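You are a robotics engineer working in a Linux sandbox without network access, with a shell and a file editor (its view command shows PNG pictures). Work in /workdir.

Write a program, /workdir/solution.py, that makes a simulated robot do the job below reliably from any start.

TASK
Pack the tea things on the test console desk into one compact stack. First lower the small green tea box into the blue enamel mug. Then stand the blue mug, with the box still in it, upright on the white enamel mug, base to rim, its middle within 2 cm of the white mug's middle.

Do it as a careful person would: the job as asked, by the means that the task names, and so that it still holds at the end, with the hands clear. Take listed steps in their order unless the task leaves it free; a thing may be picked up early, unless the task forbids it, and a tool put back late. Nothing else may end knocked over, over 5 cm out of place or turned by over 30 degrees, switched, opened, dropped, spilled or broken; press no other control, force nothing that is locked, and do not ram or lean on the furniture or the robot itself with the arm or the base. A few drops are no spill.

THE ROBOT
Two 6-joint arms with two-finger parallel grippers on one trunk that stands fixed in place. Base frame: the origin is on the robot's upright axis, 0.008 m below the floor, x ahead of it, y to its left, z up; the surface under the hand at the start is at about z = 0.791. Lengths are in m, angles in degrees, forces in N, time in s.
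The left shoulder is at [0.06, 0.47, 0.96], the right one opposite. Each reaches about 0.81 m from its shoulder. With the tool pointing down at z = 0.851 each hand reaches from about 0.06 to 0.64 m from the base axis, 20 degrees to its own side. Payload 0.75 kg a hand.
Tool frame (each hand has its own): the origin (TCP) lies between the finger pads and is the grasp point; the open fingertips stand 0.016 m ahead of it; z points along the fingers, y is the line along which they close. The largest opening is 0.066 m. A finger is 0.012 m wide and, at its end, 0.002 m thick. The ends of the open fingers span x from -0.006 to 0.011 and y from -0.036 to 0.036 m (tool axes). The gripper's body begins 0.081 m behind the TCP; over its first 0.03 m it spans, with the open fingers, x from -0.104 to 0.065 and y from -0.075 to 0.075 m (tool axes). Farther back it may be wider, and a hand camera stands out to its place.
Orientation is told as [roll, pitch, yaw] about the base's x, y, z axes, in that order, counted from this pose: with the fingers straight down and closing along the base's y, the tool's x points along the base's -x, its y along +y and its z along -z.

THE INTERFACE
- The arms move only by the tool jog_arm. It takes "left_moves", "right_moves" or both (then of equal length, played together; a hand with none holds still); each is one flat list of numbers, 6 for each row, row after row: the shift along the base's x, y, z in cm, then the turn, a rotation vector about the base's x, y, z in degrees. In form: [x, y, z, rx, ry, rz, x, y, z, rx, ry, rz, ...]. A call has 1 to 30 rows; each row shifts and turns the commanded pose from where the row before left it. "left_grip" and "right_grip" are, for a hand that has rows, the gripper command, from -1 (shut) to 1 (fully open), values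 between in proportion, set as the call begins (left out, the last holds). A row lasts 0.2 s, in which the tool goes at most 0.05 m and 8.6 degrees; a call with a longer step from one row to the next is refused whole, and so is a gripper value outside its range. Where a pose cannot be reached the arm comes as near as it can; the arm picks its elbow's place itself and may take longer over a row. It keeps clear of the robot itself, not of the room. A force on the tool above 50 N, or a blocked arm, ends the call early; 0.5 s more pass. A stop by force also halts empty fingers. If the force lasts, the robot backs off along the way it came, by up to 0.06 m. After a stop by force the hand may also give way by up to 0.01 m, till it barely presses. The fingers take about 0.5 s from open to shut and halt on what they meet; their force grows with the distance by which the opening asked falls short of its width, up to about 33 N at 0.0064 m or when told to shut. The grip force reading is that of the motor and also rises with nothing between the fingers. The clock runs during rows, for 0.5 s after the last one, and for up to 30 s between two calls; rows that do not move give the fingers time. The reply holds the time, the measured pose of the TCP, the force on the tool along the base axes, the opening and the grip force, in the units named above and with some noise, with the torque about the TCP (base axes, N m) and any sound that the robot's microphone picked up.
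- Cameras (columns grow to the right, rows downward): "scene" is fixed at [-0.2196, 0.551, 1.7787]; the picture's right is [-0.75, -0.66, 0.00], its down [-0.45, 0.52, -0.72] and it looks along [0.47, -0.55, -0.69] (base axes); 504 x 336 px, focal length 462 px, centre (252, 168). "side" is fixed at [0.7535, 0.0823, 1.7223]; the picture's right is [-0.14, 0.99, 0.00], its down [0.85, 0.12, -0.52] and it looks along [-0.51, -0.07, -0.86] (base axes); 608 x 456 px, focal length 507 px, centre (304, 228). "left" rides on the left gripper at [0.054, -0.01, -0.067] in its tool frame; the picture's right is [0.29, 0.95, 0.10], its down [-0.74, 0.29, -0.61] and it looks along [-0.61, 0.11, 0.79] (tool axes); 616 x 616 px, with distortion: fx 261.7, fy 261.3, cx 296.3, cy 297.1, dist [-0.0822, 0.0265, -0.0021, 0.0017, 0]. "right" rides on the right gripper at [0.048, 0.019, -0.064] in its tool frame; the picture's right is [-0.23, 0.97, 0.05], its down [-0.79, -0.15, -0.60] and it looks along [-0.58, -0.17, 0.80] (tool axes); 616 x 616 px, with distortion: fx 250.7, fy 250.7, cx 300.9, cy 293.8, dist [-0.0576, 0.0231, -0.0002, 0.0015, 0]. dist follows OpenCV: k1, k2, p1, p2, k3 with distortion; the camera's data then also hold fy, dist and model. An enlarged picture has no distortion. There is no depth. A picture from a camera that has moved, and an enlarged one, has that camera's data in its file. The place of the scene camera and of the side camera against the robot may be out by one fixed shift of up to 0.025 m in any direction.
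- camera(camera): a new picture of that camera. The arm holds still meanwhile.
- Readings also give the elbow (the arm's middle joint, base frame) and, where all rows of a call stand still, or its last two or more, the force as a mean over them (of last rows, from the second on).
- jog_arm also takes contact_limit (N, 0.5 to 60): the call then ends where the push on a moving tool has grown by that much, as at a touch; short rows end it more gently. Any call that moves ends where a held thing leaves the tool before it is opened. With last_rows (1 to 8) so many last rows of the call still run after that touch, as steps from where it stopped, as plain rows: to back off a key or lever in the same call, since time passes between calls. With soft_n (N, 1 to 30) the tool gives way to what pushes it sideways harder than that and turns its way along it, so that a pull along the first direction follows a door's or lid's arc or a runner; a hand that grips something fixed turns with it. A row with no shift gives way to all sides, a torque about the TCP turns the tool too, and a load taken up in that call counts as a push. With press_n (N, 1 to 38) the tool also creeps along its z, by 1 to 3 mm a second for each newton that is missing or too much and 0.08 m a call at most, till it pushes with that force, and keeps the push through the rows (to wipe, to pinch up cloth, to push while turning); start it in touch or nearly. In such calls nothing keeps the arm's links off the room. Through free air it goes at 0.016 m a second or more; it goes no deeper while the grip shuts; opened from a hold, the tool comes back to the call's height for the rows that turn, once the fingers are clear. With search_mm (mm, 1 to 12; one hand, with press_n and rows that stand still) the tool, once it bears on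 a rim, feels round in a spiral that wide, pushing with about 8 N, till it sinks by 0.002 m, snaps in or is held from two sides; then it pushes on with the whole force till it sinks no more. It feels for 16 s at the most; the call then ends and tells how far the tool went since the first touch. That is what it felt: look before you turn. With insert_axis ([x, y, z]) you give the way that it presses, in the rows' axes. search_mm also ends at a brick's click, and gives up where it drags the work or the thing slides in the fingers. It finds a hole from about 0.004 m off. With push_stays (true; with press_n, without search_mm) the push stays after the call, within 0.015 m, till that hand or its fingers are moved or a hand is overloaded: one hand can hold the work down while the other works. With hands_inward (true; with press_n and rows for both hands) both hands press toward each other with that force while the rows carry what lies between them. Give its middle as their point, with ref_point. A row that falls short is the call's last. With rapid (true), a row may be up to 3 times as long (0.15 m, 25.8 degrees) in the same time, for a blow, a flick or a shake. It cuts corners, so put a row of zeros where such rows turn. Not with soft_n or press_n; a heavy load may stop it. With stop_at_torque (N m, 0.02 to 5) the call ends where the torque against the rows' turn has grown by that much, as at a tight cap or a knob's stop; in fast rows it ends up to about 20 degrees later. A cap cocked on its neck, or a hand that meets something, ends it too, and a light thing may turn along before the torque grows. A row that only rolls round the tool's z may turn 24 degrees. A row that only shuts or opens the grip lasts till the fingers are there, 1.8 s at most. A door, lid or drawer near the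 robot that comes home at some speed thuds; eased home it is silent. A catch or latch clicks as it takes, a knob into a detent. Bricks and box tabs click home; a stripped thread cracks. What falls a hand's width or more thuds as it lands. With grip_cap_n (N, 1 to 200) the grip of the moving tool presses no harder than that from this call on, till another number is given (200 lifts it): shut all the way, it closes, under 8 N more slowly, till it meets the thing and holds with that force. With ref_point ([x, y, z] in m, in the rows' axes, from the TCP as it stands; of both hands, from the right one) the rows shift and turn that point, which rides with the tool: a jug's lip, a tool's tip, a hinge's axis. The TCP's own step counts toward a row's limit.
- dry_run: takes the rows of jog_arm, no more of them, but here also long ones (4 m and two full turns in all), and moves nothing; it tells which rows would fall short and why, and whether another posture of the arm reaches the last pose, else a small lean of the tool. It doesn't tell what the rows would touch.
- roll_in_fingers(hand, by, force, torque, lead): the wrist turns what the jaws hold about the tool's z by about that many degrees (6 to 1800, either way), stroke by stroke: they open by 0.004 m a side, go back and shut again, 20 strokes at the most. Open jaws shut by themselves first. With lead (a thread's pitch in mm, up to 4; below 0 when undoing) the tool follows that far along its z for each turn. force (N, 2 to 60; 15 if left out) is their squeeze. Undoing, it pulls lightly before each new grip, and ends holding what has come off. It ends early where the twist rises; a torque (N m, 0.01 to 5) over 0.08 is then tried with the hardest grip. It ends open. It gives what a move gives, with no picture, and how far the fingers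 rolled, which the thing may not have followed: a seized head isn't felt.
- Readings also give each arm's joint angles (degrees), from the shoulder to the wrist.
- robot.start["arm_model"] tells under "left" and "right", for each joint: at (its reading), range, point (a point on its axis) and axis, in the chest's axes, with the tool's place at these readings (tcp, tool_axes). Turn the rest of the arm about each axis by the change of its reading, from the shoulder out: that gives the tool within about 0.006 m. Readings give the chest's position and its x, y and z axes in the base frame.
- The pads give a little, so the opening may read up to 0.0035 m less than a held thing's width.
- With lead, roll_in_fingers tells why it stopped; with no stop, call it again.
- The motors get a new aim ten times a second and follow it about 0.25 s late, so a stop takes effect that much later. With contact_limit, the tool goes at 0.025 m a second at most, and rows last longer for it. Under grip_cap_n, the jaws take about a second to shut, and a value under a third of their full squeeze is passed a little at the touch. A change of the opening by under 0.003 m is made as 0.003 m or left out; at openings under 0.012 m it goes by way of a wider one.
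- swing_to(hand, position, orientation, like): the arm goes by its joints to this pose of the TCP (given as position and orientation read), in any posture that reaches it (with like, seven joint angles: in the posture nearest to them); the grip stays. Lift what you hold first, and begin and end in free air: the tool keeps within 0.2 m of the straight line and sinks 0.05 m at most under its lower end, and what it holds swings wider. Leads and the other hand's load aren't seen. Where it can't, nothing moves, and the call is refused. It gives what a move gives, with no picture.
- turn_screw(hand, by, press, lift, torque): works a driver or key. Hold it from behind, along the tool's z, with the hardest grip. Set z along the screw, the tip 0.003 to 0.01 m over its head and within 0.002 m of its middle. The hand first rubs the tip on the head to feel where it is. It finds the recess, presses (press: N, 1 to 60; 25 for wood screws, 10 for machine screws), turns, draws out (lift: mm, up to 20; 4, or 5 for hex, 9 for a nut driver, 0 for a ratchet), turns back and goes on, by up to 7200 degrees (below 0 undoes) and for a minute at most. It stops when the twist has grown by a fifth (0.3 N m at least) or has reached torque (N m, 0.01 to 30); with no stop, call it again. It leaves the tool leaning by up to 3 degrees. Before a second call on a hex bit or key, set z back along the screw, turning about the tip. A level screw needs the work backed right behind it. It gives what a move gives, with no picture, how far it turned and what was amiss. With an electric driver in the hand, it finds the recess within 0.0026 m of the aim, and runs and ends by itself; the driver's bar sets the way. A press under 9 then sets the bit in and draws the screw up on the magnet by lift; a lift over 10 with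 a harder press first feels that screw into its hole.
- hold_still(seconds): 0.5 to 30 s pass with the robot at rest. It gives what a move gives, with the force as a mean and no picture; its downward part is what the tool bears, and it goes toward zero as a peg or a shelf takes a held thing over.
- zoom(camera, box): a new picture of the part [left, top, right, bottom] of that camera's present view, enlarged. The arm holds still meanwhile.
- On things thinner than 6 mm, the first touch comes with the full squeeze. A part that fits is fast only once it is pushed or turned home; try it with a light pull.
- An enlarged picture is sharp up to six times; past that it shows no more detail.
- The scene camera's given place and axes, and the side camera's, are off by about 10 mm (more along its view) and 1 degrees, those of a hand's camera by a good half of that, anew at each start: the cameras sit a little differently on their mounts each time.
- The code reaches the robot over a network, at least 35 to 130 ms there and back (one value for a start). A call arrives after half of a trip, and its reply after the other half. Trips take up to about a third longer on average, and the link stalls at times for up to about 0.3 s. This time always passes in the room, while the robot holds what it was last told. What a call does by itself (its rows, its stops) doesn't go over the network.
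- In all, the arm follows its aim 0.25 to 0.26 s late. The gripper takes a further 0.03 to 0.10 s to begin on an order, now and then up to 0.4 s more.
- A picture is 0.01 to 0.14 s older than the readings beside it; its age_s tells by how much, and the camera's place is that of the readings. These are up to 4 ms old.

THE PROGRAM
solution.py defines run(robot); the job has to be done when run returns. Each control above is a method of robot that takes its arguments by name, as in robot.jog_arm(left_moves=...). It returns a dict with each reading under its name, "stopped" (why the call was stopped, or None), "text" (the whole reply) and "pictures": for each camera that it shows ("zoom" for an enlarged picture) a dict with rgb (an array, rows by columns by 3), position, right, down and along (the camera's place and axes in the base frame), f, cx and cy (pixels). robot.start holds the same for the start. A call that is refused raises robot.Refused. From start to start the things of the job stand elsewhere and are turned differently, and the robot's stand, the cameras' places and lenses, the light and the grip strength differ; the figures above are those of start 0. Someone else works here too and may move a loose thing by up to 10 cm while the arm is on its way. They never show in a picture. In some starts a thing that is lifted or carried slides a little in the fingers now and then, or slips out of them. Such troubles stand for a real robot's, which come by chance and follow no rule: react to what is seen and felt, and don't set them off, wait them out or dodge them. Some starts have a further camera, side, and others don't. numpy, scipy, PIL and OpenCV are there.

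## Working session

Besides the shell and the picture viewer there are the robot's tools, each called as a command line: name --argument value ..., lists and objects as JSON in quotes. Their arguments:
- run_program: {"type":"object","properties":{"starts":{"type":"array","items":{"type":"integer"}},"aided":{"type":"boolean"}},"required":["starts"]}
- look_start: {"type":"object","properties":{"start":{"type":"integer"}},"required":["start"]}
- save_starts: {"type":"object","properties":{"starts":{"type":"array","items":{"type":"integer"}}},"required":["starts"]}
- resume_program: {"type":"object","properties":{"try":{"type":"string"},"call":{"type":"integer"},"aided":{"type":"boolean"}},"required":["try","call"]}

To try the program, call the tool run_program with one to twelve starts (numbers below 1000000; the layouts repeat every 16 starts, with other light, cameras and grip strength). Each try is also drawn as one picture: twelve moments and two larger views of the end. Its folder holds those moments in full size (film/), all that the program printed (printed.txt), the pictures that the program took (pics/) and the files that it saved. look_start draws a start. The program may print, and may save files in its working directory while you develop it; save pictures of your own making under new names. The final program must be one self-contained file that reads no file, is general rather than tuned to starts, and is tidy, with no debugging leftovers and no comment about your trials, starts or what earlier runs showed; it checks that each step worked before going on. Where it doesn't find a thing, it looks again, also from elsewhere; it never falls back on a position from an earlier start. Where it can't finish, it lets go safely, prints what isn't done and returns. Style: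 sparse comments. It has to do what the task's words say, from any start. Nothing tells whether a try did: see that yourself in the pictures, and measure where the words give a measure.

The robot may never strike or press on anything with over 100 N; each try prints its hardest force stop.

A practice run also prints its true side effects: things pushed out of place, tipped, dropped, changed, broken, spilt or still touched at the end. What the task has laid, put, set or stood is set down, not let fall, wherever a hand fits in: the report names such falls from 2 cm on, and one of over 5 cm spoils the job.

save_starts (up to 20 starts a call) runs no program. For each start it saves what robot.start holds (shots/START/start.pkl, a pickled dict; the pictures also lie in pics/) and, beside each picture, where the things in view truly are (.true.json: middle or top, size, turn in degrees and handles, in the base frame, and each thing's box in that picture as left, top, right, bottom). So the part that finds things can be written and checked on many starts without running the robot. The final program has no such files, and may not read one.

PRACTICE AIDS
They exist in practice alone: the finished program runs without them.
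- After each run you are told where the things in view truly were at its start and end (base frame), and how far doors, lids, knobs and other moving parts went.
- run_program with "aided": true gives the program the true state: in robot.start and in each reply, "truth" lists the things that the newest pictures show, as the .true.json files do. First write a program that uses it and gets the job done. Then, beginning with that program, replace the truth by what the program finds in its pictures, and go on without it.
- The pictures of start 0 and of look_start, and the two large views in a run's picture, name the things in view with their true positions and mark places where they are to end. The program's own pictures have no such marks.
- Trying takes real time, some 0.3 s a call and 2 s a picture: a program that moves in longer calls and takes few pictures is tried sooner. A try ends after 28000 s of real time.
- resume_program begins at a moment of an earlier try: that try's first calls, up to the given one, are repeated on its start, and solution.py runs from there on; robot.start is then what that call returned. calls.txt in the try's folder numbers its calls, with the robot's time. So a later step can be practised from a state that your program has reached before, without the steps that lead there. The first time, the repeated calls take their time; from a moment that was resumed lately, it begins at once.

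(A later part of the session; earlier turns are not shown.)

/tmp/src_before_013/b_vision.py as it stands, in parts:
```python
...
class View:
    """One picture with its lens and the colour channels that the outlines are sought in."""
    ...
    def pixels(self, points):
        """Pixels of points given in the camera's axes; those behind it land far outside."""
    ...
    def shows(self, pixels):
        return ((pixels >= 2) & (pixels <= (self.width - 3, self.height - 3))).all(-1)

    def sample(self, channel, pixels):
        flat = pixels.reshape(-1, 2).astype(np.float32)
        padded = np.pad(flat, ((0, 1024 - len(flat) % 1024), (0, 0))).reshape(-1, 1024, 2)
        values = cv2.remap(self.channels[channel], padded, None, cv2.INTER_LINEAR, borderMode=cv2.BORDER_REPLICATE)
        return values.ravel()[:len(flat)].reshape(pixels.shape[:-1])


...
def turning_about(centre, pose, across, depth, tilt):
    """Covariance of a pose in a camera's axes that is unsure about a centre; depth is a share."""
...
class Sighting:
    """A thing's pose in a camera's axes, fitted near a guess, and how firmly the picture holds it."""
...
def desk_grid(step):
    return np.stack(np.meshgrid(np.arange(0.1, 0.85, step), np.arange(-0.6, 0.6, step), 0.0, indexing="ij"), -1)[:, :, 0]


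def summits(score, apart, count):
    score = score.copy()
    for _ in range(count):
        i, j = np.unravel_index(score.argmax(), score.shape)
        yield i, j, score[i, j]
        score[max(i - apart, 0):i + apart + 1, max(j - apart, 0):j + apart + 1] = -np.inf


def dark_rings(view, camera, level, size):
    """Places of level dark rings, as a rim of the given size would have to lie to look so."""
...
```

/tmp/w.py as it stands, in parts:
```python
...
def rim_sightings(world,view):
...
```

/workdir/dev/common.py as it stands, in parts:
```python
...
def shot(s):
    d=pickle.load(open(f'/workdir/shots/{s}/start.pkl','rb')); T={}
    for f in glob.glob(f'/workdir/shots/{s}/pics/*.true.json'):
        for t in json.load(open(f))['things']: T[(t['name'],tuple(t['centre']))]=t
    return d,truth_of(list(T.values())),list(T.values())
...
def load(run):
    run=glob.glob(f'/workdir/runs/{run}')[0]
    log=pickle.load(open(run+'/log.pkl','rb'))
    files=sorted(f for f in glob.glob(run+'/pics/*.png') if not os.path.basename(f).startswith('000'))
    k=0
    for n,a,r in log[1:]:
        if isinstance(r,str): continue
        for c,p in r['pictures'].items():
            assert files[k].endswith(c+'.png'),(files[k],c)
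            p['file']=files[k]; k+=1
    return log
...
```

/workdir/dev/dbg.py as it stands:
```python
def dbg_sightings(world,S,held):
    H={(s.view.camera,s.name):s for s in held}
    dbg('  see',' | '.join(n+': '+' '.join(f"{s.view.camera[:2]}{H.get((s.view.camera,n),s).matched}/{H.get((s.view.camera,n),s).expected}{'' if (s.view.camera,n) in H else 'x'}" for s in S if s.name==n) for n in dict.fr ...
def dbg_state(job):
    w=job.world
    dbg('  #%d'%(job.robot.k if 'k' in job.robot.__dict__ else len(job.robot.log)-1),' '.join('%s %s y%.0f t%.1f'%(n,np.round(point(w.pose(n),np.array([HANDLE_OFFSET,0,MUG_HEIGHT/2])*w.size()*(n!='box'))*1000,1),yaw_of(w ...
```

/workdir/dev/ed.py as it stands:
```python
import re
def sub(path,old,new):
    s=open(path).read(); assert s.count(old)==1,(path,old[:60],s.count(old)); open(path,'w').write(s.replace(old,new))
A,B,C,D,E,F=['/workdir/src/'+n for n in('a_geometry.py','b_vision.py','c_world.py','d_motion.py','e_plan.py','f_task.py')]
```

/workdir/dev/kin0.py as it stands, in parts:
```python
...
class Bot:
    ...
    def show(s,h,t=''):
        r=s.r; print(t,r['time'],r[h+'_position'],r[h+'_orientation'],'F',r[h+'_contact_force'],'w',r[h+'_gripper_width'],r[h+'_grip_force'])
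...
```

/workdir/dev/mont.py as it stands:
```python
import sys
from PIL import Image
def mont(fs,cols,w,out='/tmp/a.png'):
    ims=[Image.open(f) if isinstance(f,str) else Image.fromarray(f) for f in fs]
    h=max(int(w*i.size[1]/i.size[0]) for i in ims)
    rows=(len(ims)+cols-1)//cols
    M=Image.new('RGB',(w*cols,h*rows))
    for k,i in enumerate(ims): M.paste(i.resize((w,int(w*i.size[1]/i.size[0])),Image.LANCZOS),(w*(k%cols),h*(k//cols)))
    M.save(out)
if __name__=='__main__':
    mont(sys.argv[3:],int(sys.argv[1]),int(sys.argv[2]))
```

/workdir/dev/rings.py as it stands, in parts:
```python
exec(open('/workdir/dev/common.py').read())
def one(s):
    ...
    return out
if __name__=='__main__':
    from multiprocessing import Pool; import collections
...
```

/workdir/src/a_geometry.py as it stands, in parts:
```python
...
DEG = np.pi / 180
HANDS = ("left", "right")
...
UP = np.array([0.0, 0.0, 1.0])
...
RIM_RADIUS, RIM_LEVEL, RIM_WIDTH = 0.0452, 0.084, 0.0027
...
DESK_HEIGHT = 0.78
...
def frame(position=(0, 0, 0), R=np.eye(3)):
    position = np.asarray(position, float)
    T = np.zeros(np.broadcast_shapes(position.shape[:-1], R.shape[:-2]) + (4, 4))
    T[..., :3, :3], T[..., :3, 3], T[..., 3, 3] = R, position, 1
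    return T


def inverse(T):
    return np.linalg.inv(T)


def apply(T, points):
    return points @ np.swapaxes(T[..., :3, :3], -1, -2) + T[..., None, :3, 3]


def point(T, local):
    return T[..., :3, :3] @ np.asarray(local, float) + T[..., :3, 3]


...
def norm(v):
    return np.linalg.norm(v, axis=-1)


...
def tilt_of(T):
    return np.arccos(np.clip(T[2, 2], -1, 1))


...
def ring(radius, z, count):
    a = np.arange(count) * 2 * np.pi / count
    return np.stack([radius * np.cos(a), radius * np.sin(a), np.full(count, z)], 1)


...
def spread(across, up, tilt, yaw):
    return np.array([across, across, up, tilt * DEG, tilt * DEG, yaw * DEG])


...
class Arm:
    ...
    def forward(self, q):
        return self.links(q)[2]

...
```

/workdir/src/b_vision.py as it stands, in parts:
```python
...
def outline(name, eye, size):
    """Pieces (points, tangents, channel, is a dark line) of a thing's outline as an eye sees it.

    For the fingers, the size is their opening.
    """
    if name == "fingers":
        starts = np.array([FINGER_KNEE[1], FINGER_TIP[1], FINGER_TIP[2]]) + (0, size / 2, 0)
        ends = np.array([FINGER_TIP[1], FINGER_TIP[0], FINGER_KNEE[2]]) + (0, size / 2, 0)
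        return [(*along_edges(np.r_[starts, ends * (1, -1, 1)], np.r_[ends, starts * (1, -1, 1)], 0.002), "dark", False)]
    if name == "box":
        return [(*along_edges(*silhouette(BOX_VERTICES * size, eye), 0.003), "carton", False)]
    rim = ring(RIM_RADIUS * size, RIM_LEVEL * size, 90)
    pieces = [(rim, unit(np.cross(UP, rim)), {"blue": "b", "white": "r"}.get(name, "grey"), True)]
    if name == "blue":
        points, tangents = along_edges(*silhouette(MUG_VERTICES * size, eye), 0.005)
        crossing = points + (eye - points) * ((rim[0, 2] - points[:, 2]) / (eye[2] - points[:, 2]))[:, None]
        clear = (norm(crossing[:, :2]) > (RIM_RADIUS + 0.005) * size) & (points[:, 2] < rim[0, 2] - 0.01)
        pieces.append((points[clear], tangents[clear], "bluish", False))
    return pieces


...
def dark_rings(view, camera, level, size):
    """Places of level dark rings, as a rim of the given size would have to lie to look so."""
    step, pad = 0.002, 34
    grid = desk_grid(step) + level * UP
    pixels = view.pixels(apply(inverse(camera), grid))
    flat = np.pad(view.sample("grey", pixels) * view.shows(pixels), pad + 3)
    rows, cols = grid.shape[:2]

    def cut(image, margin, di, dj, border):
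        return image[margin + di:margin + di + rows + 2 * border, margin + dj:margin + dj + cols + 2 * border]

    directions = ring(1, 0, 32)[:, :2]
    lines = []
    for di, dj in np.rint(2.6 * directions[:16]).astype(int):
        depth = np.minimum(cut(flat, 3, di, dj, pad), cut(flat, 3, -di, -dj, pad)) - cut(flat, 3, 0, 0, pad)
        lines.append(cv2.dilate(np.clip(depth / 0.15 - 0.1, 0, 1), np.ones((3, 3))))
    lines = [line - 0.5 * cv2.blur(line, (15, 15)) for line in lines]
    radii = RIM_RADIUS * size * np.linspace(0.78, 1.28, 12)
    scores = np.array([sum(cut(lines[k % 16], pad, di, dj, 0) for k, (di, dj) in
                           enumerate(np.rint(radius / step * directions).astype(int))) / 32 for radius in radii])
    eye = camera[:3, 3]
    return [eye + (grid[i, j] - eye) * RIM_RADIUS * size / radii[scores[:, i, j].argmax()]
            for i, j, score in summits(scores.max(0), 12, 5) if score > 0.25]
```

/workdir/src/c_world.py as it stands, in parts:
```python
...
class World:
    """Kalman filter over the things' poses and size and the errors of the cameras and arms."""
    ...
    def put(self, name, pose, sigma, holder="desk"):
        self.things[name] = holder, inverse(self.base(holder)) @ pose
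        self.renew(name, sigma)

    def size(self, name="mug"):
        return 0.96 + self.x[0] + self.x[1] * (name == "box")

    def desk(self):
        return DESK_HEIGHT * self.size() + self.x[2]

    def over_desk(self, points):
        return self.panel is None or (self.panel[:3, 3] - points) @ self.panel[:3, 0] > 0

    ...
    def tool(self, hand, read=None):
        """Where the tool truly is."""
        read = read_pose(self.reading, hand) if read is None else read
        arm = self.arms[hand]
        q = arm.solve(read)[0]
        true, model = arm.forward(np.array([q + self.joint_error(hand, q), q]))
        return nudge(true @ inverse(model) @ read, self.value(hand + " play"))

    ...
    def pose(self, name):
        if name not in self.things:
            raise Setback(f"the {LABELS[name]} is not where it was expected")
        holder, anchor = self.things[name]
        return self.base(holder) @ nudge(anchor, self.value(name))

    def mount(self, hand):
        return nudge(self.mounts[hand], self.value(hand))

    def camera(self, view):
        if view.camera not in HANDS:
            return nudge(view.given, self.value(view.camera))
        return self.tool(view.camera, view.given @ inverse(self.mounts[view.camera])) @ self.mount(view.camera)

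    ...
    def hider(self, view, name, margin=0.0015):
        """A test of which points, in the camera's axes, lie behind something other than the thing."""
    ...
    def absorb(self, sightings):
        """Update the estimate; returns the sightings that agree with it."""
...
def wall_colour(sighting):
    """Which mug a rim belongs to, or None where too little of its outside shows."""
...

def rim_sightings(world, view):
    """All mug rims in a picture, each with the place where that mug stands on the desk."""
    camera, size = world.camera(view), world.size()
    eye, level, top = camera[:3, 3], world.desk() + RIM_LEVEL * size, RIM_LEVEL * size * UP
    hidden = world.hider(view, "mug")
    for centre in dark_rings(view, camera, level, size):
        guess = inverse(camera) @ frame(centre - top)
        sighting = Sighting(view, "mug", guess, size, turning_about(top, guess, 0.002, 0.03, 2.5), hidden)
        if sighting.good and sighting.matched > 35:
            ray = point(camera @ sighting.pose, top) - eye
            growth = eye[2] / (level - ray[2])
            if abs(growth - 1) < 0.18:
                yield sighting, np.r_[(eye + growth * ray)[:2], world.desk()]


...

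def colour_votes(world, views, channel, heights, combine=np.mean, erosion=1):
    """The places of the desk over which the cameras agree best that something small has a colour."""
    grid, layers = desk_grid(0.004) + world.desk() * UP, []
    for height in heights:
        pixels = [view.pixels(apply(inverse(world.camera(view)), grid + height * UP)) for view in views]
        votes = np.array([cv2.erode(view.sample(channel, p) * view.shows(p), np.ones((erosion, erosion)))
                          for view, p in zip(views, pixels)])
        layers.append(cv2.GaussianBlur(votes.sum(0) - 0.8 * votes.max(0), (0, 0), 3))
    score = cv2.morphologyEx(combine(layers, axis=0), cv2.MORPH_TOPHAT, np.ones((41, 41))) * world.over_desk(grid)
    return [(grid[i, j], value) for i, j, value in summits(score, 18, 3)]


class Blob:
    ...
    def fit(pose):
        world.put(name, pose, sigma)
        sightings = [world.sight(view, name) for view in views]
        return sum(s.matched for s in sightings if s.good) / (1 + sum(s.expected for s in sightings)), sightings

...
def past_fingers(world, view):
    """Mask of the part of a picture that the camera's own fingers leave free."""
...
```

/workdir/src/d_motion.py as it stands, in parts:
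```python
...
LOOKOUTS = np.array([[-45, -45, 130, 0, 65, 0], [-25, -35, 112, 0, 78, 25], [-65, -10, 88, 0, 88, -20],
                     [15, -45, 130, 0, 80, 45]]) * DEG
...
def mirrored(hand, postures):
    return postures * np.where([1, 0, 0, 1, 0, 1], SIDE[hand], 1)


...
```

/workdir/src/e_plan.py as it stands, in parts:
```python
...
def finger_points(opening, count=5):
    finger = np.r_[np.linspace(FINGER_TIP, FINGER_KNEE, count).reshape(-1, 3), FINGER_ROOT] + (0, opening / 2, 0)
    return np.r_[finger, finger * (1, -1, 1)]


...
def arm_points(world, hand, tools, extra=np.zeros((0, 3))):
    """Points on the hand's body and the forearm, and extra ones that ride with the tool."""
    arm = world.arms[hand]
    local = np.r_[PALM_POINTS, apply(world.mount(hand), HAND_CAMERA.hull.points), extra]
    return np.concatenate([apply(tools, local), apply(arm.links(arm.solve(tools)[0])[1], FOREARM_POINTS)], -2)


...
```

```bash
cd /workdir && export OMP_NUM_THREADS=1; python3 - <<'E'
exec(open('/workdir/dev/common.py').read())
seen={}
for s in range(80):
    d,T,things=shot(s)
    for t in things:
        if any(k in t['name'] for k in('mug','tea box','flask','lid','test console','keyboard')) or 'size' not in t: continue
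        if t['size'][2]>.035 and 'blue' in T and 'box' in T:
            c=np.array(t['centre']); dist={n:norm((c-T[n][:3,3])[:2]) for n in('box','blue','white')}; n=min(dist,key=dist.get)
            if dist[n]<.33: seen.setdefault((s%16,t['name']),[]).append((s,c[:2],t['size'],n,round(dist[n],2)))
for k,v in sorted(seen.items()): print(k,len(v),*v[0][1:])
ims=[]
def crop(v,p,pose,size,txt):
    px=v.pixels(apply(pose,ring(RIM_RADIUS,RIM_LEVEL,24)*size)); c=px.mean(0); r=max(np.ptp(px,axis=0).max()*1.1,20); K=100/r
    im=cv2.warpAffine(np.asarray(p['rgb'],np.uint8),np.array([[K,0,100-K*c[0]],[0,K,100-K*c[1]]]),(200,200),flags=cv2.INTER_CUBIC)
    if txt[0]=='F':
        for u in (px-c)*K+100: cv2.circle(im,tuple(int(x) for x in u),1,(255,0,0),-1)
    cv2.putText(im,txt,(2,12),0,.4,(255,255,0)); return im
for s,c in[(0,'side'),(6,'side'),(10,'right'),(15,'scene'),(18,'scene'),(47,'scene'),(49,'scene'),(58,'right'),(63,'scene'),(2,'scene'),(37,'scene'),(1,'left'),(9,'left'),(7,'right')]:
    d,T,_=shot(s); w=World(d); w.x[0]=T['size']-.96; w.x[2]=T['desk']-DESK_HEIGHT*w.size(); p=d['pictures'][c]; v=View(c,p)
    for S,f in rim_sightings(w,v):
        if min(norm(f-T[n][:3,3]) for n in('blue','white'))>.075: ims.append(crop(v,p,S.pose,S.size,f'F{s}{c} {S.matched} q{S.quality:.2f} {f[:2]}'))
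ims=ims[:21]
for s,c in[(5,'scene'),(6,'scene'),(9,'side'),(18,'side'),(20,'side'),(26,'right'),(28,'side'),(29,'scene'),(34,'right'),(38,'scene'),(40,'scene'),(42,'right'),(43,'scene'),(45,'side'),(47,'side'),(48,'right'),(48,'left'),(56,'scene'),(72,'scene'),(72,'side'),(74,'side')]:
    d,T,_=shot(s); w=World(d); p=d['pictures'][c]; v=View(c,p); ims.append(crop(v,p,inverse(w.camera(v))@T['white'],T['size'],f'M{s}{c}'))
mont(ims,7,200)
E
```

```text
(4, 'four hundred kilopascal pressure transmitter') 2 [0.6  0.38] [0.032, 0.03, 0.091] box 0.19
(7, 'four hundred kilopascal pressure transmitter') 4 [0.61 0.29] [0.032, 0.03, 0.091] box 0.17
```

View /tmp/a.png

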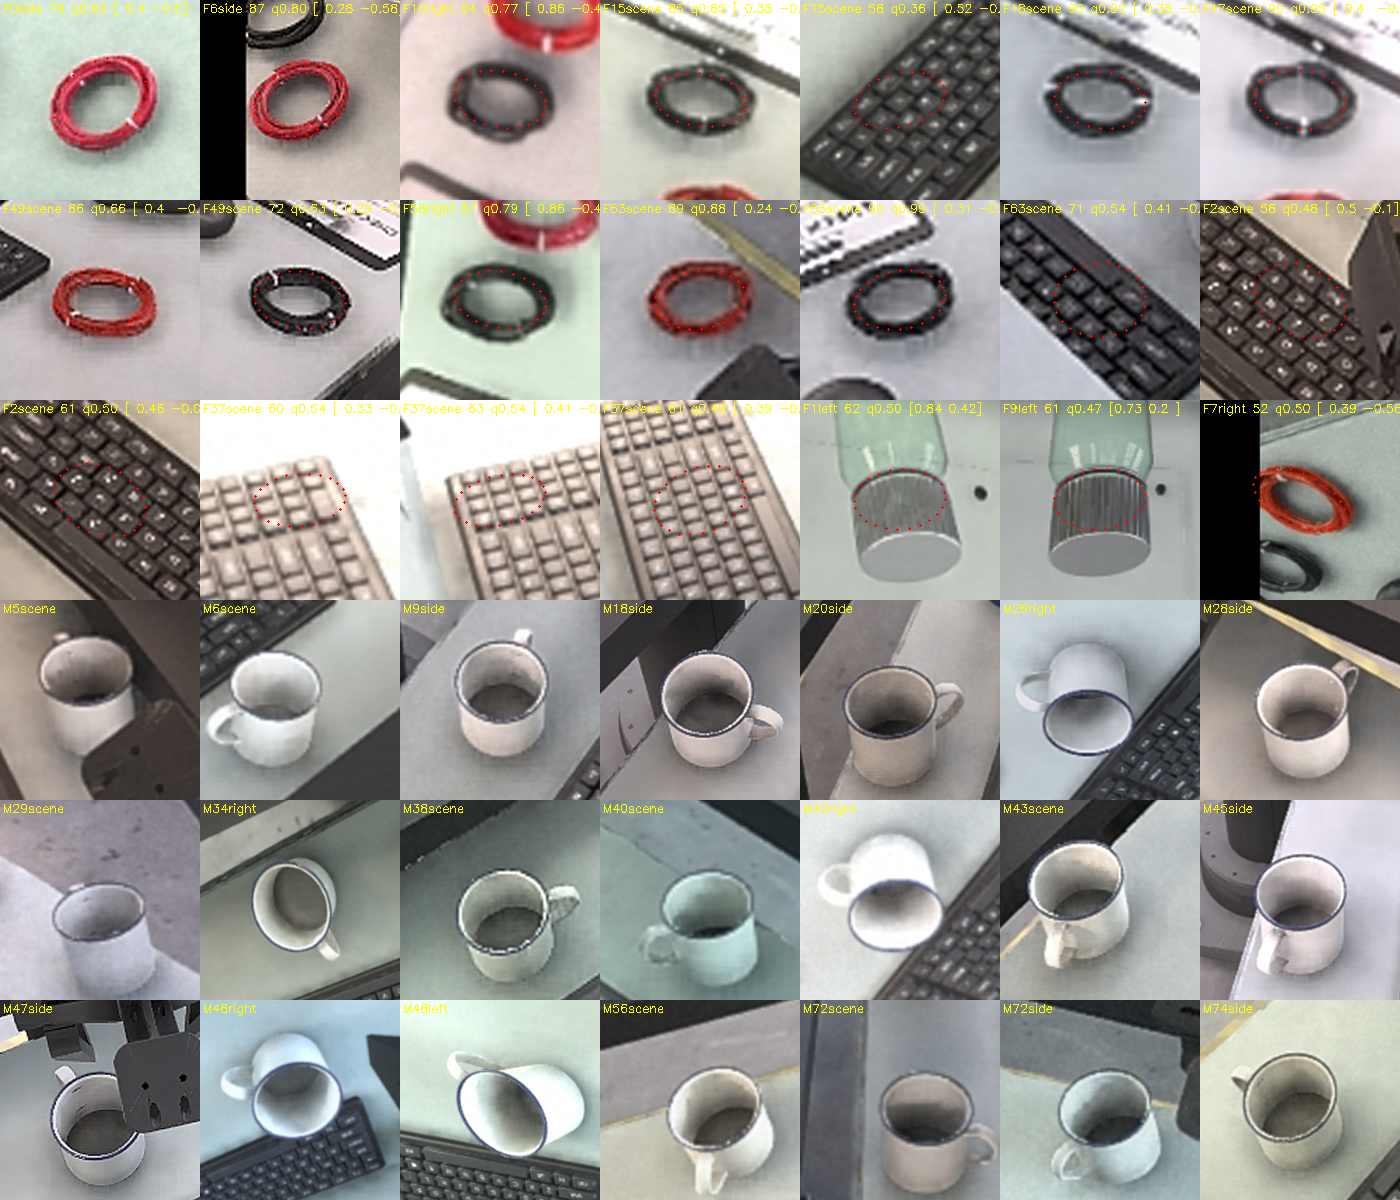

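```bash
cd /workdir && export OMP_NUM_THREADS=1; cat > dev/rings2.py <<'E'
exec(open('/workdir/dev/common.py').read())
def variants(view, camera, level, size):
    step, pad = 0.002, 34
    grid = desk_grid(step) + level * UP
    pixels = view.pixels(apply(inverse(camera), grid))
    rows, cols = grid.shape[:2]
    def cut(image, margin, di, dj, border):
        return image[margin + di:margin + di + rows + 2 * border, margin + dj:margin + dj + cols + 2 * border]
    directions = ring(1, 0, 32)[:, :2]
    for ch,one,sc,bg in VAR:
        flat = np.pad(view.sample(ch, pixels) * view.shows(pixels), pad + 3)
        lines = []
        for di, dj in np.rint(2.6 * directions).astype(int):
            out,inn = cut(flat, 3, di, dj, pad)-cut(flat, 3, 0, 0, pad), cut(flat, 3, -di, -dj, pad)-cut(flat, 3, 0, 0, pad)
            line=(1-one)*np.clip(np.minimum(out,inn) / sc - 0.1, 0, 1)+one*np.clip(np.maximum(out,inn) / (2*sc) - 0.3, 0, 1)
            line=cv2.dilate(line, np.ones((3, 3))); lines.append(line - bg * cv2.blur(line, (15, 15)))
        radii = RIM_RADIUS * size * np.linspace(0.78, 1.28, 12)
        scores = np.array([sum(cut(lines[k], pad, di, dj, 0) for k, (di, dj) in
                           enumerate(np.rint(radius / step * directions).astype(int))) / 32 for radius in radii])
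        eye = camera[:3, 3]
        yield [(grid[i,j],score,radii[scores[:, i, j].argmax()]/RIM_RADIUS/size) for i, j, score in summits(scores.max(0), 12, 12)]
VAR=[('grey',0,.15,.5),('r',0,.15,.5),('r',0,.08,.8),('r',.4,.1,.8),('r',.4,.07,1),('r',.7,.08,1)]
def one(s):
    d,T,_=shot(s); out=[]
    if 'white' not in T: return out
    w=World(d); w.x[0]=T['size']-.96; w.x[2]=T['desk']-DESK_HEIGHT*w.size()
    for c,p in d['pictures'].items():
        v=View(c,p); P=apply(inverse(w.camera(v))@T['white'],ring(RIM_RADIUS,RIM_LEVEL,30)*w.size()); vis=(v.shows(v.pixels(P))&~w.hider(v,'mug')(P)).mean()
        if vis<.55: continue
        row=[]
        for cand in variants(v,w.camera(v),w.desk()+RIM_LEVEL*w.size(),w.size()):
            hit=[(k,sc,r) for k,(g,sc,r) in enumerate(cand) if norm((g-T['white'][:3,3])[:2])<.07 and abs(r-1)<.13]
            row.append(hit[0] if hit else (12,0,0))
        out.append((s,c,row))
    return out
if __name__=='__main__':
    from multiprocessing import Pool
    with Pool(2) as p: res=sum(p.map(one,range(80),1),[])
    R=np.array([r[2] for r in res]); print(len(R))
    for k,v in enumerate(VAR): print(v,'rank>=2,3,5,8,12',[int((R[:,k,0]>=n).sum()) for n in(2,3,5,8,12)],'score pct',np.percentile(R[:,k,1],[3,5,10,50]))
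    for s,c,row in res:
        if (s,c) in[(5,'scene'),(6,'scene'),(9,'side'),(18,'side'),(20,'side'),(26,'right'),(28,'side'),(29,'scene'),(34,'right'),(38,'scene'),(40,'scene'),(42,'right'),(43,'scene'),(45,'side'),(47,'side'),(48,'right'),(48,'left'),(56,'scene'),(72,'scene'),(72,'side'),(74,'side')]: print(s,c,*[f'{a}/{b:.2f}/{r:.2f}' for a,b,r in row])
E
time python3 dev/rings2.py
```

```text
234
('grey', 0, 0.15, 0.5) rank>=2,3,5,8,12 [49, 38, 26, 21, 17] score pct [0.   0.   0.36 0.57]
('r', 0, 0.15, 0.5) rank>=2,3,5,8,12 [38, 29, 22, 16, 13] score pct [0.   0.   0.39 0.59]
('r', 0, 0.08, 0.8) rank>=2,3,5,8,12 [37, 25, 16, 13, 10] score pct [0.   0.36 0.42 0.56]
('r', 0.4, 0.1, 0.8) rank>=2,3,5,8,12 [14, 11, 8, 6, 6] score pct [0.32 0.37 0.42 0.55]
('r', 0.4, 0.07, 1) rank>=2,3,5,8,12 [14, 8, 7, 5, 5] score pct [0.29 0.32 0.37 0.46]
('r', 0.7, 0.08, 1) rank>=2,3,5,8,12 [18, 10, 8, 8, 7] score pct [0.21 0.3  0.35 0.45]
5 scene 12/0.00/0.00 12/0.00/0.00 12/0.00/0.00 4/0.33/1.10 7/0.29/1.10 12/0.00/0.00
6 scene 8/0.27/1.05 3/0.32/1.05 1/0.42/1.05 1/0.44/1.05 1/0.39/1.05 1/0.41/1.05
9 side 7/0.42/1.01 9/0.42/1.01 1/0.44/1.01 1/0.47/1.05 1/0.42/1.05 1/0.43/1.05
18 side 4/0.47/0.87 4/0.47/0.87 1/0.60/0.87 1/0.49/0.87 1/0.43/0.87 1/0.37/0.87
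20 side 6/0.45/1.05 4/0.48/1.05 1/0.50/1.05 0/0.52/1.05 1/0.44/1.05 1/0.44/1.05
26 right 1/0.49/1.05 1/0.53/1.05 1/0.53/1.05 0/0.53/1.05 0/0.45/1.05 0/0.44/1.05
28 side 12/0.00/0.00 12/0.00/0.00 1/0.49/0.87 1/0.41/0.87 1/0.37/0.87 1/0.32/1.05
29 scene 12/0.00/0.00 12/0.00/0.00 5/0.47/0.96 1/0.48/1.01 1/0.42/1.01 0/0.45/1.01
34 right 12/0.00/0.00 12/0.00/0.00 12/0.00/0.00 0/0.51/1.10 0/0.42/1.10 0/0.37/0.96
38 scene 12/0.00/0.00 12/0.00/0.00 4/0.37/0.87 7/0.33/1.05 0/0.34/0.87 1/0.34/0.96
40 scene 12/0.00/0.00 9/0.39/0.96 0/0.55/0.96 0/0.51/0.96 0/0.48/0.96 0/0.45/0.96
42 right 4/0.37/1.10 2/0.40/1.10 1/0.45/1.10 1/0.46/1.10 1/0.39/1.10 0/0.42/1.10
43 scene 12/0.00/0.00 12/0.00/0.00 12/0.00/0.00 2/0.35/1.10 12/0.00/0.00 12/0.00/0.00
45 side 5/0.42/1.10 5/0.45/1.01 3/0.43/1.05 1/0.48/1.05 1/0.40/1.05 1/0.42/1.05
47 side 12/0.00/0.00 1/0.46/1.10 1/0.56/0.87 1/0.46/0.87 1/0.44/0.87 1/0.40/0.87
48 right 1/0.33/1.01 1/0.35/1.01 3/0.36/1.01 1/0.41/1.01 1/0.33/0.87 1/0.34/1.05
48 left 4/0.39/1.05 3/0.43/1.01 5/0.40/1.05 1/0.45/1.05 2/0.35/1.05 1/0.37/1.05
56 scene 12/0.00/0.00 12/0.00/0.00 8/0.39/1.05 1/0.42/1.05 1/0.36/1.05 1/0.39/1.10
72 scene 8/0.36/0.96 5/0.38/0.96 5/0.43/0.92 0/0.44/1.01 0/0.40/1.05 0/0.43/1.01
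72 side 12/0.00/0.00 12/0.00/0.00 12/0.00/0.00 0/0.45/1.01 0/0.40/1.05 0/0.43/1.01
74 side 11/0.45/1.01 5/0.49/1.01 0/0.50/1.05 0/0.49/1.01 0/0.43/1.05 0/0.42/1.05
real	1m0.860s
user	1m54.337s
sys	0m4.701s
```

```bash
cd /workdir && export OMP_NUM_THREADS=1; cp -r src /tmp/src_bak17; python3 - <<'E'
exec(open('/workdir/dev/ed.py').read())
sub(B,'''flat = np.pad(view.sample("grey", pixels)''','''flat = np.pad(view.sample("r", pixels)''')
sub(B,'''        depth = np.minimum(cut(flat, 3, di, dj, pad), cut(flat, 3, -di, -dj, pad)) - cut(flat, 3, 0, 0, pad)
        lines.append(cv2.dilate(np.clip(depth / 0.15 - 0.1, 0, 1), np.ones((3, 3))))
    lines = [line - 0.5 * cv2.blur(line, (15, 15)) for line in lines]
''','''        sides = np.array([cut(flat, 3, di, dj, pad), cut(flat, 3, -di, -dj, pad)]) - cut(flat, 3, 0, 0, pad)
        line = 0.6 * np.clip(sides.min(0) / 0.08 - 0.1, 0, 1) + 0.4 * np.clip(sides.max(0) / 0.16 - 0.3, 0, 1)
        lines.append(cv2.dilate(line, np.ones((3, 3))))
    lines = [line - 0.9 * cv2.blur(line, (15, 15)) for line in lines]
''')
E
cat > dev/rings3.py <<'E'
exec(open('/workdir/dev/common.py').read())
def feats(S):
    v=S.view; offs=np.arange(-9,10)*.001
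    px=np.array([v.pixels(apply(S.pose,ring(RIM_RADIUS*S.size+o,RIM_LEVEL*S.size,60))) for o in offs]); ok=v.shows(px).all(0)
    g=v.sample('grey',px)[:,ok]
    top=np.percentile(g,90); mid=np.median(g[9])
    thick=(g<(top+mid)/2).sum(0)
    return [np.percentile(thick,25),top,np.median(np.maximum(g[5],g[13])-g[9])/max(top-mid,.05),np.median(np.maximum(g[5],g[13])),S.quality,v.sample('tea',px[9]).mean()]
def one(s):
    d,T,_=shot(s); out=[]
    if 'white' not in T: return out
    w=World(d); w.x[0]=T['size']-.96; w.x[2]=T['desk']-DESK_HEIGHT*w.size()
    for c,p in d['pictures'].items():
        v=View(c,p); rims=[(S,f,wall_colour(S)) for S,f in rim_sightings(w,v)]
        for S,f,col in rims:
            n=[n for n in('blue','white') if norm(f-T[n][:3,3])<.075]; out.append((s,c,(n+['false'])[0],feats(S)))
        for n in('blue','white'):
            P=apply(inverse(w.camera(v))@T[n],ring(RIM_RADIUS,RIM_LEVEL,30)*w.size()); vis=(v.shows(v.pixels(P))&~w.hider(v,'mug')(P)).mean()
            if vis>.55 and not any(o[:3]==(s,c,n) for o in out): out.append((s,c,n+'miss',[0]*6))
    return out
if __name__=='__main__':
    from multiprocessing import Pool
    with Pool(2) as p: res=sum(p.map(one,range(80),1),[])
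    pickle.dump(res,open('/tmp/r3.pkl','wb'))
    for n in('blue','white','false'):
        X=np.array([r[3] for r in res if r[2]==n]); print(n,len(X),[r[:2] for r in res if r[2]==n+'miss']); print(np.percentile(X,[0,2,10,25,50,75,90,98,100],axis=0).T)
E
time python3 dev/rings3.py
```

```text
blue 271 [(0, 'side'), (6, 'side'), (10, 'scene'), (16, 'side'), (27, 'right'), (31, 'scene'), (38, 'scene'), (40, 'scene'), (47, 'right'), (50, 'right'), (52, 'right')]
[[ 0.    3.    3.    3.    4.    5.    9.75 12.   13.  ]
 [ 0.8   0.93  0.99  1.04  1.11  1.18  1.28  1.37  1.69]
 [ 0.16  0.29  0.54  0.67  0.81  0.9   0.96  1.01  1.07]
 [ 0.39  0.64  0.82  0.95  1.04  1.12  1.21  1.31  1.7 ]
 [ 0.39  0.54  0.7   0.81  0.91  0.96  0.98  0.99  1.  ]
 [ 0.    0.    0.    0.    0.    0.    0.    0.    0.06]]
white 236 [(3, 'left'), (5, 'scene'), (7, 'right'), (9, 'side'), (18, 'side'), (23, 'right'), (26, 'right'), (28, 'side'), (42, 'right'), (43, 'scene'), (48, 'right'), (48, 'left'), (53, 'side'), (55, 'right'), (56, 'scene'), (60, 'scene'), (71, 'right'), (72, 'right'), (77, 'scene')]
[[ 2.    3.    4.    4.    6.    8.81 11.   12.   13.  ]
 [ 0.69  0.9   1.01  1.06  1.15  1.22  1.34  1.4   1.93]
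 [ 0.29  0.36  0.53  0.68  0.87  0.97  1.    1.08  1.31]
 [ 0.48  0.72  0.86  0.96  1.05  1.18  1.25  1.37  1.67]
 [ 0.34  0.43  0.55  0.69  0.81  0.94  0.99  0.99  1.  ]
 [ 0.    0.    0.    0.    0.    0.    0.    0.    0.03]]
false 130 []
[[ 0.    6.33  9.   10.   11.   12.   13.   13.32 13.75]
 [ 0.4   0.45  0.49  0.6   0.81  0.93  1.04  1.2   1.35]
 [ 0.13  0.16  0.23  0.31  0.41  0.49  0.56  0.75  0.8 ]
 [ 0.26  0.34  0.37  0.42  0.56  0.71  0.84  1.02  1.16]
 [ 0.3   0.35  0.41  0.46  0.51  0.58  0.7   0.89  0.95]
 [ 0.    0.    0.    0.    0.    1.    1.    1.    1.  ]]
real	0m31.507s
user	0m56.619s
sys	0m5.148s
```

```bash
cd /workdir && export OMP_NUM_THREADS=1; python3 - <<'E'
exec(open('/workdir/dev/ed.py').read())
s=open(C).read()
a=s.index('def rim_sightings'); b=s.index('def colour_votes')
s=s[:a]+'''def is_thin(sighting):
    """Whether a ring has bright enamel close beside it, unlike a coiled lead or a pattern of keys."""
    rings = [ring(RIM_RADIUS * sighting.size + aside, RIM_LEVEL * sighting.size, 60) for aside in (-0.004, 0.004)]
    pixels = sighting.view.pixels(apply(sighting.pose, np.array(rings)))
    return np.median(sighting.view.sample("b", pixels).max(0)[sighting.view.shows(pixels).any(0)]) > 0.68


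def rim_sightings(world, view):
    """All mug rims in a picture, each with the place where that mug stands on the desk."""
    camera, size = world.camera(view), world.size()
    eye, level, top = camera[:3, 3], world.desk() + RIM_LEVEL * size, RIM_LEVEL * size * UP
    hidden = world.hider(view, "mug")
    for centre in dark_rings(view, camera, level, size):
        on_level = eye + (centre - eye) * (level - eye[2]) / (centre[2] - eye[2])
        guesses = inverse(camera) @ frame(np.array([centre, on_level]) - top)
        sighting = max((Sighting(view, "mug", guess, size, turning_about(top, guess, 0.003, 0.04, 2.5), hidden)
                        for guess in guesses), key=lambda fit: fit.quality)
        if sighting.good and sighting.matched > 35 and is_thin(sighting):
            ray = point(camera @ sighting.pose, top) - eye
            growth = eye[2] / (level - ray[2])
            if abs(growth - 1) < 0.18:
                yield sighting, np.r_[(eye + growth * ray)[:2], world.desk()]


def find_by_rim(world, views, name):
    """Once the other mug is known, a rim will do even if the colour of its wall does not show."""
    taken = [world.pose(other)[:3, 3] for other in world.things if other != "box"]
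    rims = [(s, foot, wall_colour(s)) for view in views for s, foot in rim_sightings(world, view)
            if world.over_desk(foot) and all(norm(foot - each) > 0.05 for each in taken)]

    def group(place):
        return [s for s, foot, colour in rims if norm(foot - place) < 0.06 and colour in (name, None)]

    def worth(place):
        return sum(s.matched * s.quality ** 2 for s in group(place))

    places = [foot for _, foot, colour in rims if colour == name or (colour is None and taken)]
    for _ in range(2):
        if places:
            place = max(places, key=worth)
            places = [each for each in places if norm(each - place) > 0.06]
            world.put(name, frame(place), spread(0.04, 0.0002, 0.1, 0.1))
            for sighting in group(place):
                sighting.name = name
            if worth(place) > 20 and world.absorb(group(place)):
                yield


'''+s[b:]
open(C,'w').write(s)
sub(B,'''{"blue": "b", "white": "r"}.get(name, "grey"), True)]''','''{"blue": "b", "white": "r"}.get(name, "grey"), True)]''')
E
time python3 dev/rings3.py | grep -v "^ \?\[" ; cat dev/searchsim.py; sed -n 1,40p dev/refind.py
```

```text
blue 266 [(0, 'side'), (6, 'side'), (10, 'scene'), (16, 'side'), (19, 'scene'), (27, 'right'), (31, 'scene'), (38, 'scene'), (40, 'scene'), (47, 'right'), (50, 'right'), (52, 'right'), (54, 'scene'), (61, 'scene'), (73, 'right')]
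white 234 [(3, 'left'), (5, 'scene'), (7, 'right'), (9, 'side'), (16, 'scene'), (18, 'side'), (23, 'right'), (26, 'right'), (28, 'side'), (42, 'right'), (43, 'scene'), (48, 'right'), (48, 'left'), (53, 'side'), (55, 'right'), (56, 'scene'), (60, 'scene'), (71, 'right'), (72, 'right'), (77, 'scene')]
false 25 []
# replays the first survey of each run with the current code
exec(open('/workdir/dev/common.py').read())
dbg=lambda *a:None
for f in sorted(sum((glob.glob('/workdir/runs/'+a) for a in sys.argv[2:]),[])):
    R=Replay(os.path.basename(f)); out=[]
    k=next(i for i,e in enumerate(R.log) if e[0]=='camera')
    if sys.argv[1]=='noside':
        R.start={**R.start,'pictures':{c:p for c,p in R.start['pictures'].items() if c!='side'}}
        R.log=[e for e in R.log if e[1].get('camera')!='side']
    j=Job(R); j.world.reading=R.log[k-1][2]; R.k=k-1; t=time.time()
    try: j.search()
    except R.End as e: out.append(e)
    print(os.path.basename(f),j.missing(),round(j.world.size(),3),len(j.world.flasks),out,round(time.time()-t,1),end=' | ')
# refind.py pattern [all] : searches afresh in recorded picture sets and compares with the truth
exec(open('/workdir/dev/common.py').read())
LOG=[]
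dbg=lambda *a:LOG.append(' '.join(map(str,a)))
def true_of(c):
    out={}
    mugs=[t for t in c['truth'] if 'mug' in t['name']]; s=0.96+c['world']['x'][0]
    feet=[np.array(t['centre'])-about(2,t['yaw']*DEG)@[HANDLE_OFFSET*s,0,MUG_HEIGHT*s/2] for t in mugs]
    if len(feet)==2:
        feet.sort(key=lambda f:-f[1]-10*f[2]); out['blue'],out['white']=feet
    for t in c['truth']:
        if 'tea box' in t['name']: out['box']=np.array(t['centre'])
    return out
def one(a):
    c,side=a; w=world_of(c['world']); T=true_of(c); LOG.clear(); t0=time.time()
    views=[view_of(k,p) for k,p in c['pics'].items() if side or k!='side']
    off=w.pose('white')[:3,3]-T['white'] if 'white' in w.things and 'white' in T else np.zeros(3)
    if norm(off)>0.02: off=np.zeros(3)
    names=[n for n in LABELS if n not in w.things or w.chain(n)[-1] not in HANDS]
    names=[n for n in names if n in NAMES]
    for n in names: w.forget(n)
    line=f"{c['run'].replace('_start','/')} #{c['k']} {len(views)}v"; bad=False
    for n in names:
        got=None
        for finder in FINDERS[n]:
            for _ in finder(w,views,n): got=finder.__name__[8:]; break
            if got: break
            w.forget(n)
        if got and n in T:
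            e=(w.pose(n)[:3,3]-off-T[n])*1000; line+=f" {n}:{got} {e.round().astype(int)} t{tilt_of(w.pose(n))/DEG:.0f}"; bad|=norm(e)>11
            if norm(e)>25: w.forget(n)
        else: line+=f" {n}:{got}"; bad|=not got
    return bad,line+f' {time.time()-t0:.0f}s',LOG[:]
NAMES=os.environ.get('NAMES','blue,box').split(',')
if os.environ.get('BLUE'): FINDERS['blue']=(find_by_blue,)
if __name__=='__main__':
    cs=[c for p in sys.argv[1].split(',') for f in sorted(glob.glob(f'/workdir/dev/sets/{p}.pkl')) for c in pickle.load(open(f,'rb'))[:12]]
    if len(sys.argv)>2: cs=[c for c in cs if str(c['k']) in sys.argv[2].split(',')]
    from multiprocessing import Pool
    with Pool(2) as p: res=p.map(one,[(c,False) for c in cs],1)
real	0m42.381s
user	1m18.231s
sys	0m4.661s
```

```bash
cd /workdir && export OMP_NUM_THREADS=1; cat > /tmp/m.py <<'E'
exec(open('/workdir/dev/common.py').read())
for s,c in[(9,'side'),(16,'scene'),(18,'side'),(28,'side'),(26,'right'),(42,'right'),(48,'left'),(43,'scene'),(56,'scene'),(77,'scene'),(53,'side')]:
    d,T,_=shot(s); w=World(d); w.x[0]=T['size']-.96; w.x[2]=T['desk']-DESK_HEIGHT*w.size(); view=View(c,d['pictures'][c])
    camera, size = w.camera(view), w.size()
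    eye, level, top = camera[:3, 3], w.desk() + RIM_LEVEL * size, RIM_LEVEL * size * UP
    hidden = w.hider(view, "mug")
    for centre in dark_rings(view, camera, level, size):
        on_level = eye + (centre - eye) * (level - eye[2]) / (centre[2] - eye[2])
        if norm((on_level-T['white'][:3,3])[:2])>.08: continue
        guesses = inverse(camera) @ frame(np.array([centre, on_level]) - top); line=f'{s} {c} '
        for nm in('mug','white'):
          for g in guesses:
            S=Sighting(view, nm, g, size, turning_about(top, g, 0.003, 0.04, 2.5), hidden); ray = point(camera @ S.pose, top) - eye
            line+=f' | {S.matched}/{S.expected} q{S.quality:.2f} {int(is_thin(S))} g{eye[2] / (level - ray[2]):.2f} t{tilt_of(camera@S.pose)/DEG:.0f}'
        print(line)
E
python3 /tmp/m.py
```

```text
9 side  | 56/90 q0.52 1 g1.02 t3 | 57/90 q0.53 1 g1.02 t2 | 57/90 q0.54 1 g1.02 t2 | 57/90 q0.54 1 g1.02 t2
16 scene  | 79/88 q0.77 0 g1.03 t4 | 79/88 q0.77 0 g1.03 t4 | 79/88 q0.79 0 g1.03 t3 | 79/88 q0.79 0 g1.03 t3
18 side  | 54/90 q0.41 1 g0.94 t6 | 54/90 q0.40 1 g0.94 t7 | 55/90 q0.40 1 g0.94 t6 | 54/90 q0.39 1 g0.94 t7
28 side  | 54/90 q0.39 1 g0.96 t7 | 54/90 q0.39 1 g0.96 t7 | 54/90 q0.37 1 g0.96 t7 | 45/90 q0.34 1 g0.98 t3
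26 right  | 56/90 q0.58 1 g1.01 t2 | 56/90 q0.58 1 g1.01 t2 | 60/90 q0.61 1 g1.01 t2 | 61/90 q0.61 1 g1.01 t2
26 right  | 31/90 q0.18 1 g0.94 t4 | 27/90 q0.14 1 g0.95 t5 | 33/90 q0.19 1 g0.94 t3 | 32/90 q0.17 1 g0.95 t4
26 right  | 37/90 q0.27 0 g0.94 t6 | 31/90 q0.22 0 g1.02 t3 | 39/90 q0.28 0 g0.95 t6 | 31/90 q0.22 0 g1.02 t3
42 right  | 55/90 q0.51 1 g1.03 t3 | 55/90 q0.50 1 g1.03 t3 | 64/90 q0.57 1 g1.03 t3 | 64/90 q0.56 1 g1.03 t3
42 right  | 38/90 q0.21 1 g0.95 t3 | 37/90 q0.19 1 g0.95 t3 | 42/90 q0.23 1 g0.95 t3 | 42/90 q0.21 1 g0.95 t3
48 left  | 33/90 q0.28 1 g0.94 t6 | 36/90 q0.25 1 g0.94 t7 | 34/90 q0.30 1 g0.94 t7 | 36/90 q0.26 1 g0.95 t8
48 left  | 52/90 q0.54 1 g1.00 t4 | 52/90 q0.55 1 g1.00 t4 | 58/90 q0.60 1 g1.00 t4 | 59/90 q0.60 1 g1.00 t4
43 scene  | 43/90 q0.34 1 g1.04 t7 | 43/90 q0.34 1 g1.04 t7 | 44/90 q0.38 1 g1.04 t6 | 45/90 q0.37 1 g1.04 t6
56 scene  | 46/90 q0.43 1 g1.05 t10 | 46/90 q0.45 1 g1.02 t3 | 47/90 q0.47 1 g1.02 t2 | 47/90 q0.47 1 g1.02 t2
77 scene  | 48/90 q0.45 1 g1.03 t6 | 54/90 q0.49 1 g1.02 t3 | 49/90 q0.44 1 g1.03 t6 | 55/90 q0.48 1 g1.02 t4
77 scene  | 56/90 q0.38 1 g0.88 t22 | 39/90 q0.30 1 g0.94 t5 | 57/90 q0.37 1 g0.88 t22 | 41/90 q0.29 1 g0.94 t5
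```

```bash
cd /workdir && export OMP_NUM_THREADS=1; python3 - <<'E'
exec(open('/workdir/dev/ed.py').read())
sub(C,'''        on_level = eye + (centre - eye) * (level - eye[2]) / (centre[2] - eye[2])
        guesses = inverse(camera) @ frame(np.array([centre, on_level]) - top)
        sighting = max((Sighting(view, "mug", guess, size, turning_about(top, guess, 0.003, 0.04, 2.5), hidden)
                        for guess in guesses), key=lambda fit: fit.quality)
''','''        guess = inverse(camera) @ frame(centre - top)
        sighting = max((Sighting(view, kind, guess, size, turning_about(top, guess, 0.003, 0.04, 2.5), hidden)
                        for kind in ("mug", "white")), key=lambda fit: fit.quality)
''')
sub(C,'.any(0)]) > 0.68','.any(0)]) > 0.62')
E
cat > /tmp/lo.py <<'E'
exec(open('/workdir/dev/common.py').read())
d,T,_=shot(5); w=World(d)
G=np.array(list(itertools.product(np.arange(.18,.66,.03),np.arange(-.45,.36,.05),(.71,.8))))
def cover(q):
    ok=np.zeros(len(G),bool)
    for h in HANDS:
        v=View(h,d['pictures'][h]); v.channels['free']=past_fingers(w,v); tool=w.arms[h].forward(mirrored(h,np.array(q)*DEG))
        px=v.pixels(apply(inverse(tool@w.mount(h)),G[:,None]+np.r_[ring(.045,.08,12),ring(.04,.02,8)])); ok|=(v.shows(px)*v.sample('free',px)).mean(1)>.85
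    P=arm_points(w,h,tool,finger_points(.066))
    print(q,'all %.2f near %.2f'%(ok.mean(),ok[G[:,0]<.26].mean()),'tcp',tool[:3,3],'maxx %.2f minz %.2f'%(P[:,0].max(),P[:,2].min())); return ok
old=[cover(list(q)) for q in (LOOKOUTS/DEG).round().astype(int).tolist()]; u=np.any(old,0); print('union',u.mean(),u[G[:,0]<.26].mean())
for q in([-45,-35,118,0,88,0],[-20,-35,118,0,88,0],[-20,-35,118,0,88,-40],[-20,-35,118,0,88,40],[0,-35,118,0,88,60],[0,-35,118,0,88,-60],[-25,-35,112,0,78,-25],[-25,-35,115,0,85,70],[-25,-35,115,0,85,-70],[-70,-40,125,0,85,0],[-85,-45,130,0,80,0]): c=cover(q); print('      with first %.2f'%(c|old[0]).mean(),'with all %.2f'%(c|u).mean())
E
python3 /tmp/lo.py; python3 dev/rings3.py | grep -v "^ \?\[" | cut -c1-300
```

```text
[-45, -45, 130, 0, 65, 0] all 0.93 near 0.70 tcp [ 0.22 -0.31  1.07] maxx 0.27 minz 1.05
[-25, -35, 112, 0, 78, 25] all 0.77 near 0.17 tcp [ 0.29 -0.36  1.13] maxx 0.34 minz 1.10
[-65, -10, 88, 0, 88, -20] all 0.88 near 0.78 tcp [ 0.21 -0.15  1.13] maxx 0.29 minz 1.11
[15, -45, 130, 0, 80, 45] all 0.30 near 0.17 tcp [ 0.23 -0.52  1.05] maxx 0.32 minz 1.02
union 0.9878892733564014 0.9313725490196079
[-45, -35, 118, 0, 88, 0] all 0.88 near 0.80 tcp [ 0.21 -0.32  1.08] maxx 0.29 minz 1.06
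      with first 0.99 with all 1.00
[-20, -35, 118, 0, 88, 0] all 0.61 near 0.45 tcp [ 0.25 -0.4   1.08] maxx 0.35 minz 1.06
      with first 0.97 with all 0.99
[-20, -35, 118, 0, 88, -40] all 0.39 near 0.17 tcp [ 0.25 -0.4   1.08] maxx 0.35 minz 1.06
      with first 0.96 with all 0.99
[-20, -35, 118, 0, 88, 40] all 0.83 near 0.53 tcp [ 0.25 -0.4   1.08] maxx 0.32 minz 1.06
      with first 0.99 with all 1.00
[0, -35, 118, 0, 88, 60] all 0.73 near 0.36 tcp [ 0.27 -0.47  1.08] maxx 0.33 minz 1.06
      with first 0.98 with all 1.00
[0, -35, 118, 0, 88, -60] all 0.14 near 0.10 tcp [ 0.27 -0.47  1.08] maxx 0.33 minz 1.06
      with first 0.96 with all 0.99
[-25, -35, 112, 0, 78, -25] all 0.66 near 0.00 tcp [ 0.29 -0.36  1.13] maxx 0.35 minz 1.10
      with first 0.94 with all 0.99
[-25, -35, 115, 0, 85, 70] all 0.93 near 1.00 tcp [ 0.26 -0.38  1.1 ] maxx 0.32 minz 1.07
      with first 1.00 with all 1.00
[-25, -35, 115, 0, 85, -70] all 0.48 near 0.27 tcp [ 0.26 -0.38  1.1 ] maxx 0.33 minz 1.07
      with first 0.97 with all 0.99
[-70, -40, 125, 0, 85, 0] all 0.91 near 1.00 tcp [ 0.12 -0.29  1.06] maxx 0.20 minz 1.04
      with first 1.00 with all 1.00
[-85, -45, 130, 0, 80, 0] all 0.65 near 1.00 tcp [ 0.08 -0.29  1.05] maxx 0.15 minz 1.03
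      with first 1.00 with all 1.00
blue 270 [(0, 'side'), (6, 'side'), (10, 'scene'), (27, 'right'), (31, 'scene'), (34, 'left'), (38, 'scene'), (40, 'scene'), (47, 'right'), (50, 'right'), (52, 'right'), (66, 'left')]
white 243 [(3, 'left'), (5, 'scene'), (9, 'side'), (18, 'side'), (28, 'side'), (43, 'scene'), (48, 'right'), (53, 'side'), (56, 'scene'), (60, 'scene'), (71, 'right'), (72, 'right'), (77, 'scene')]
false 36 []
```

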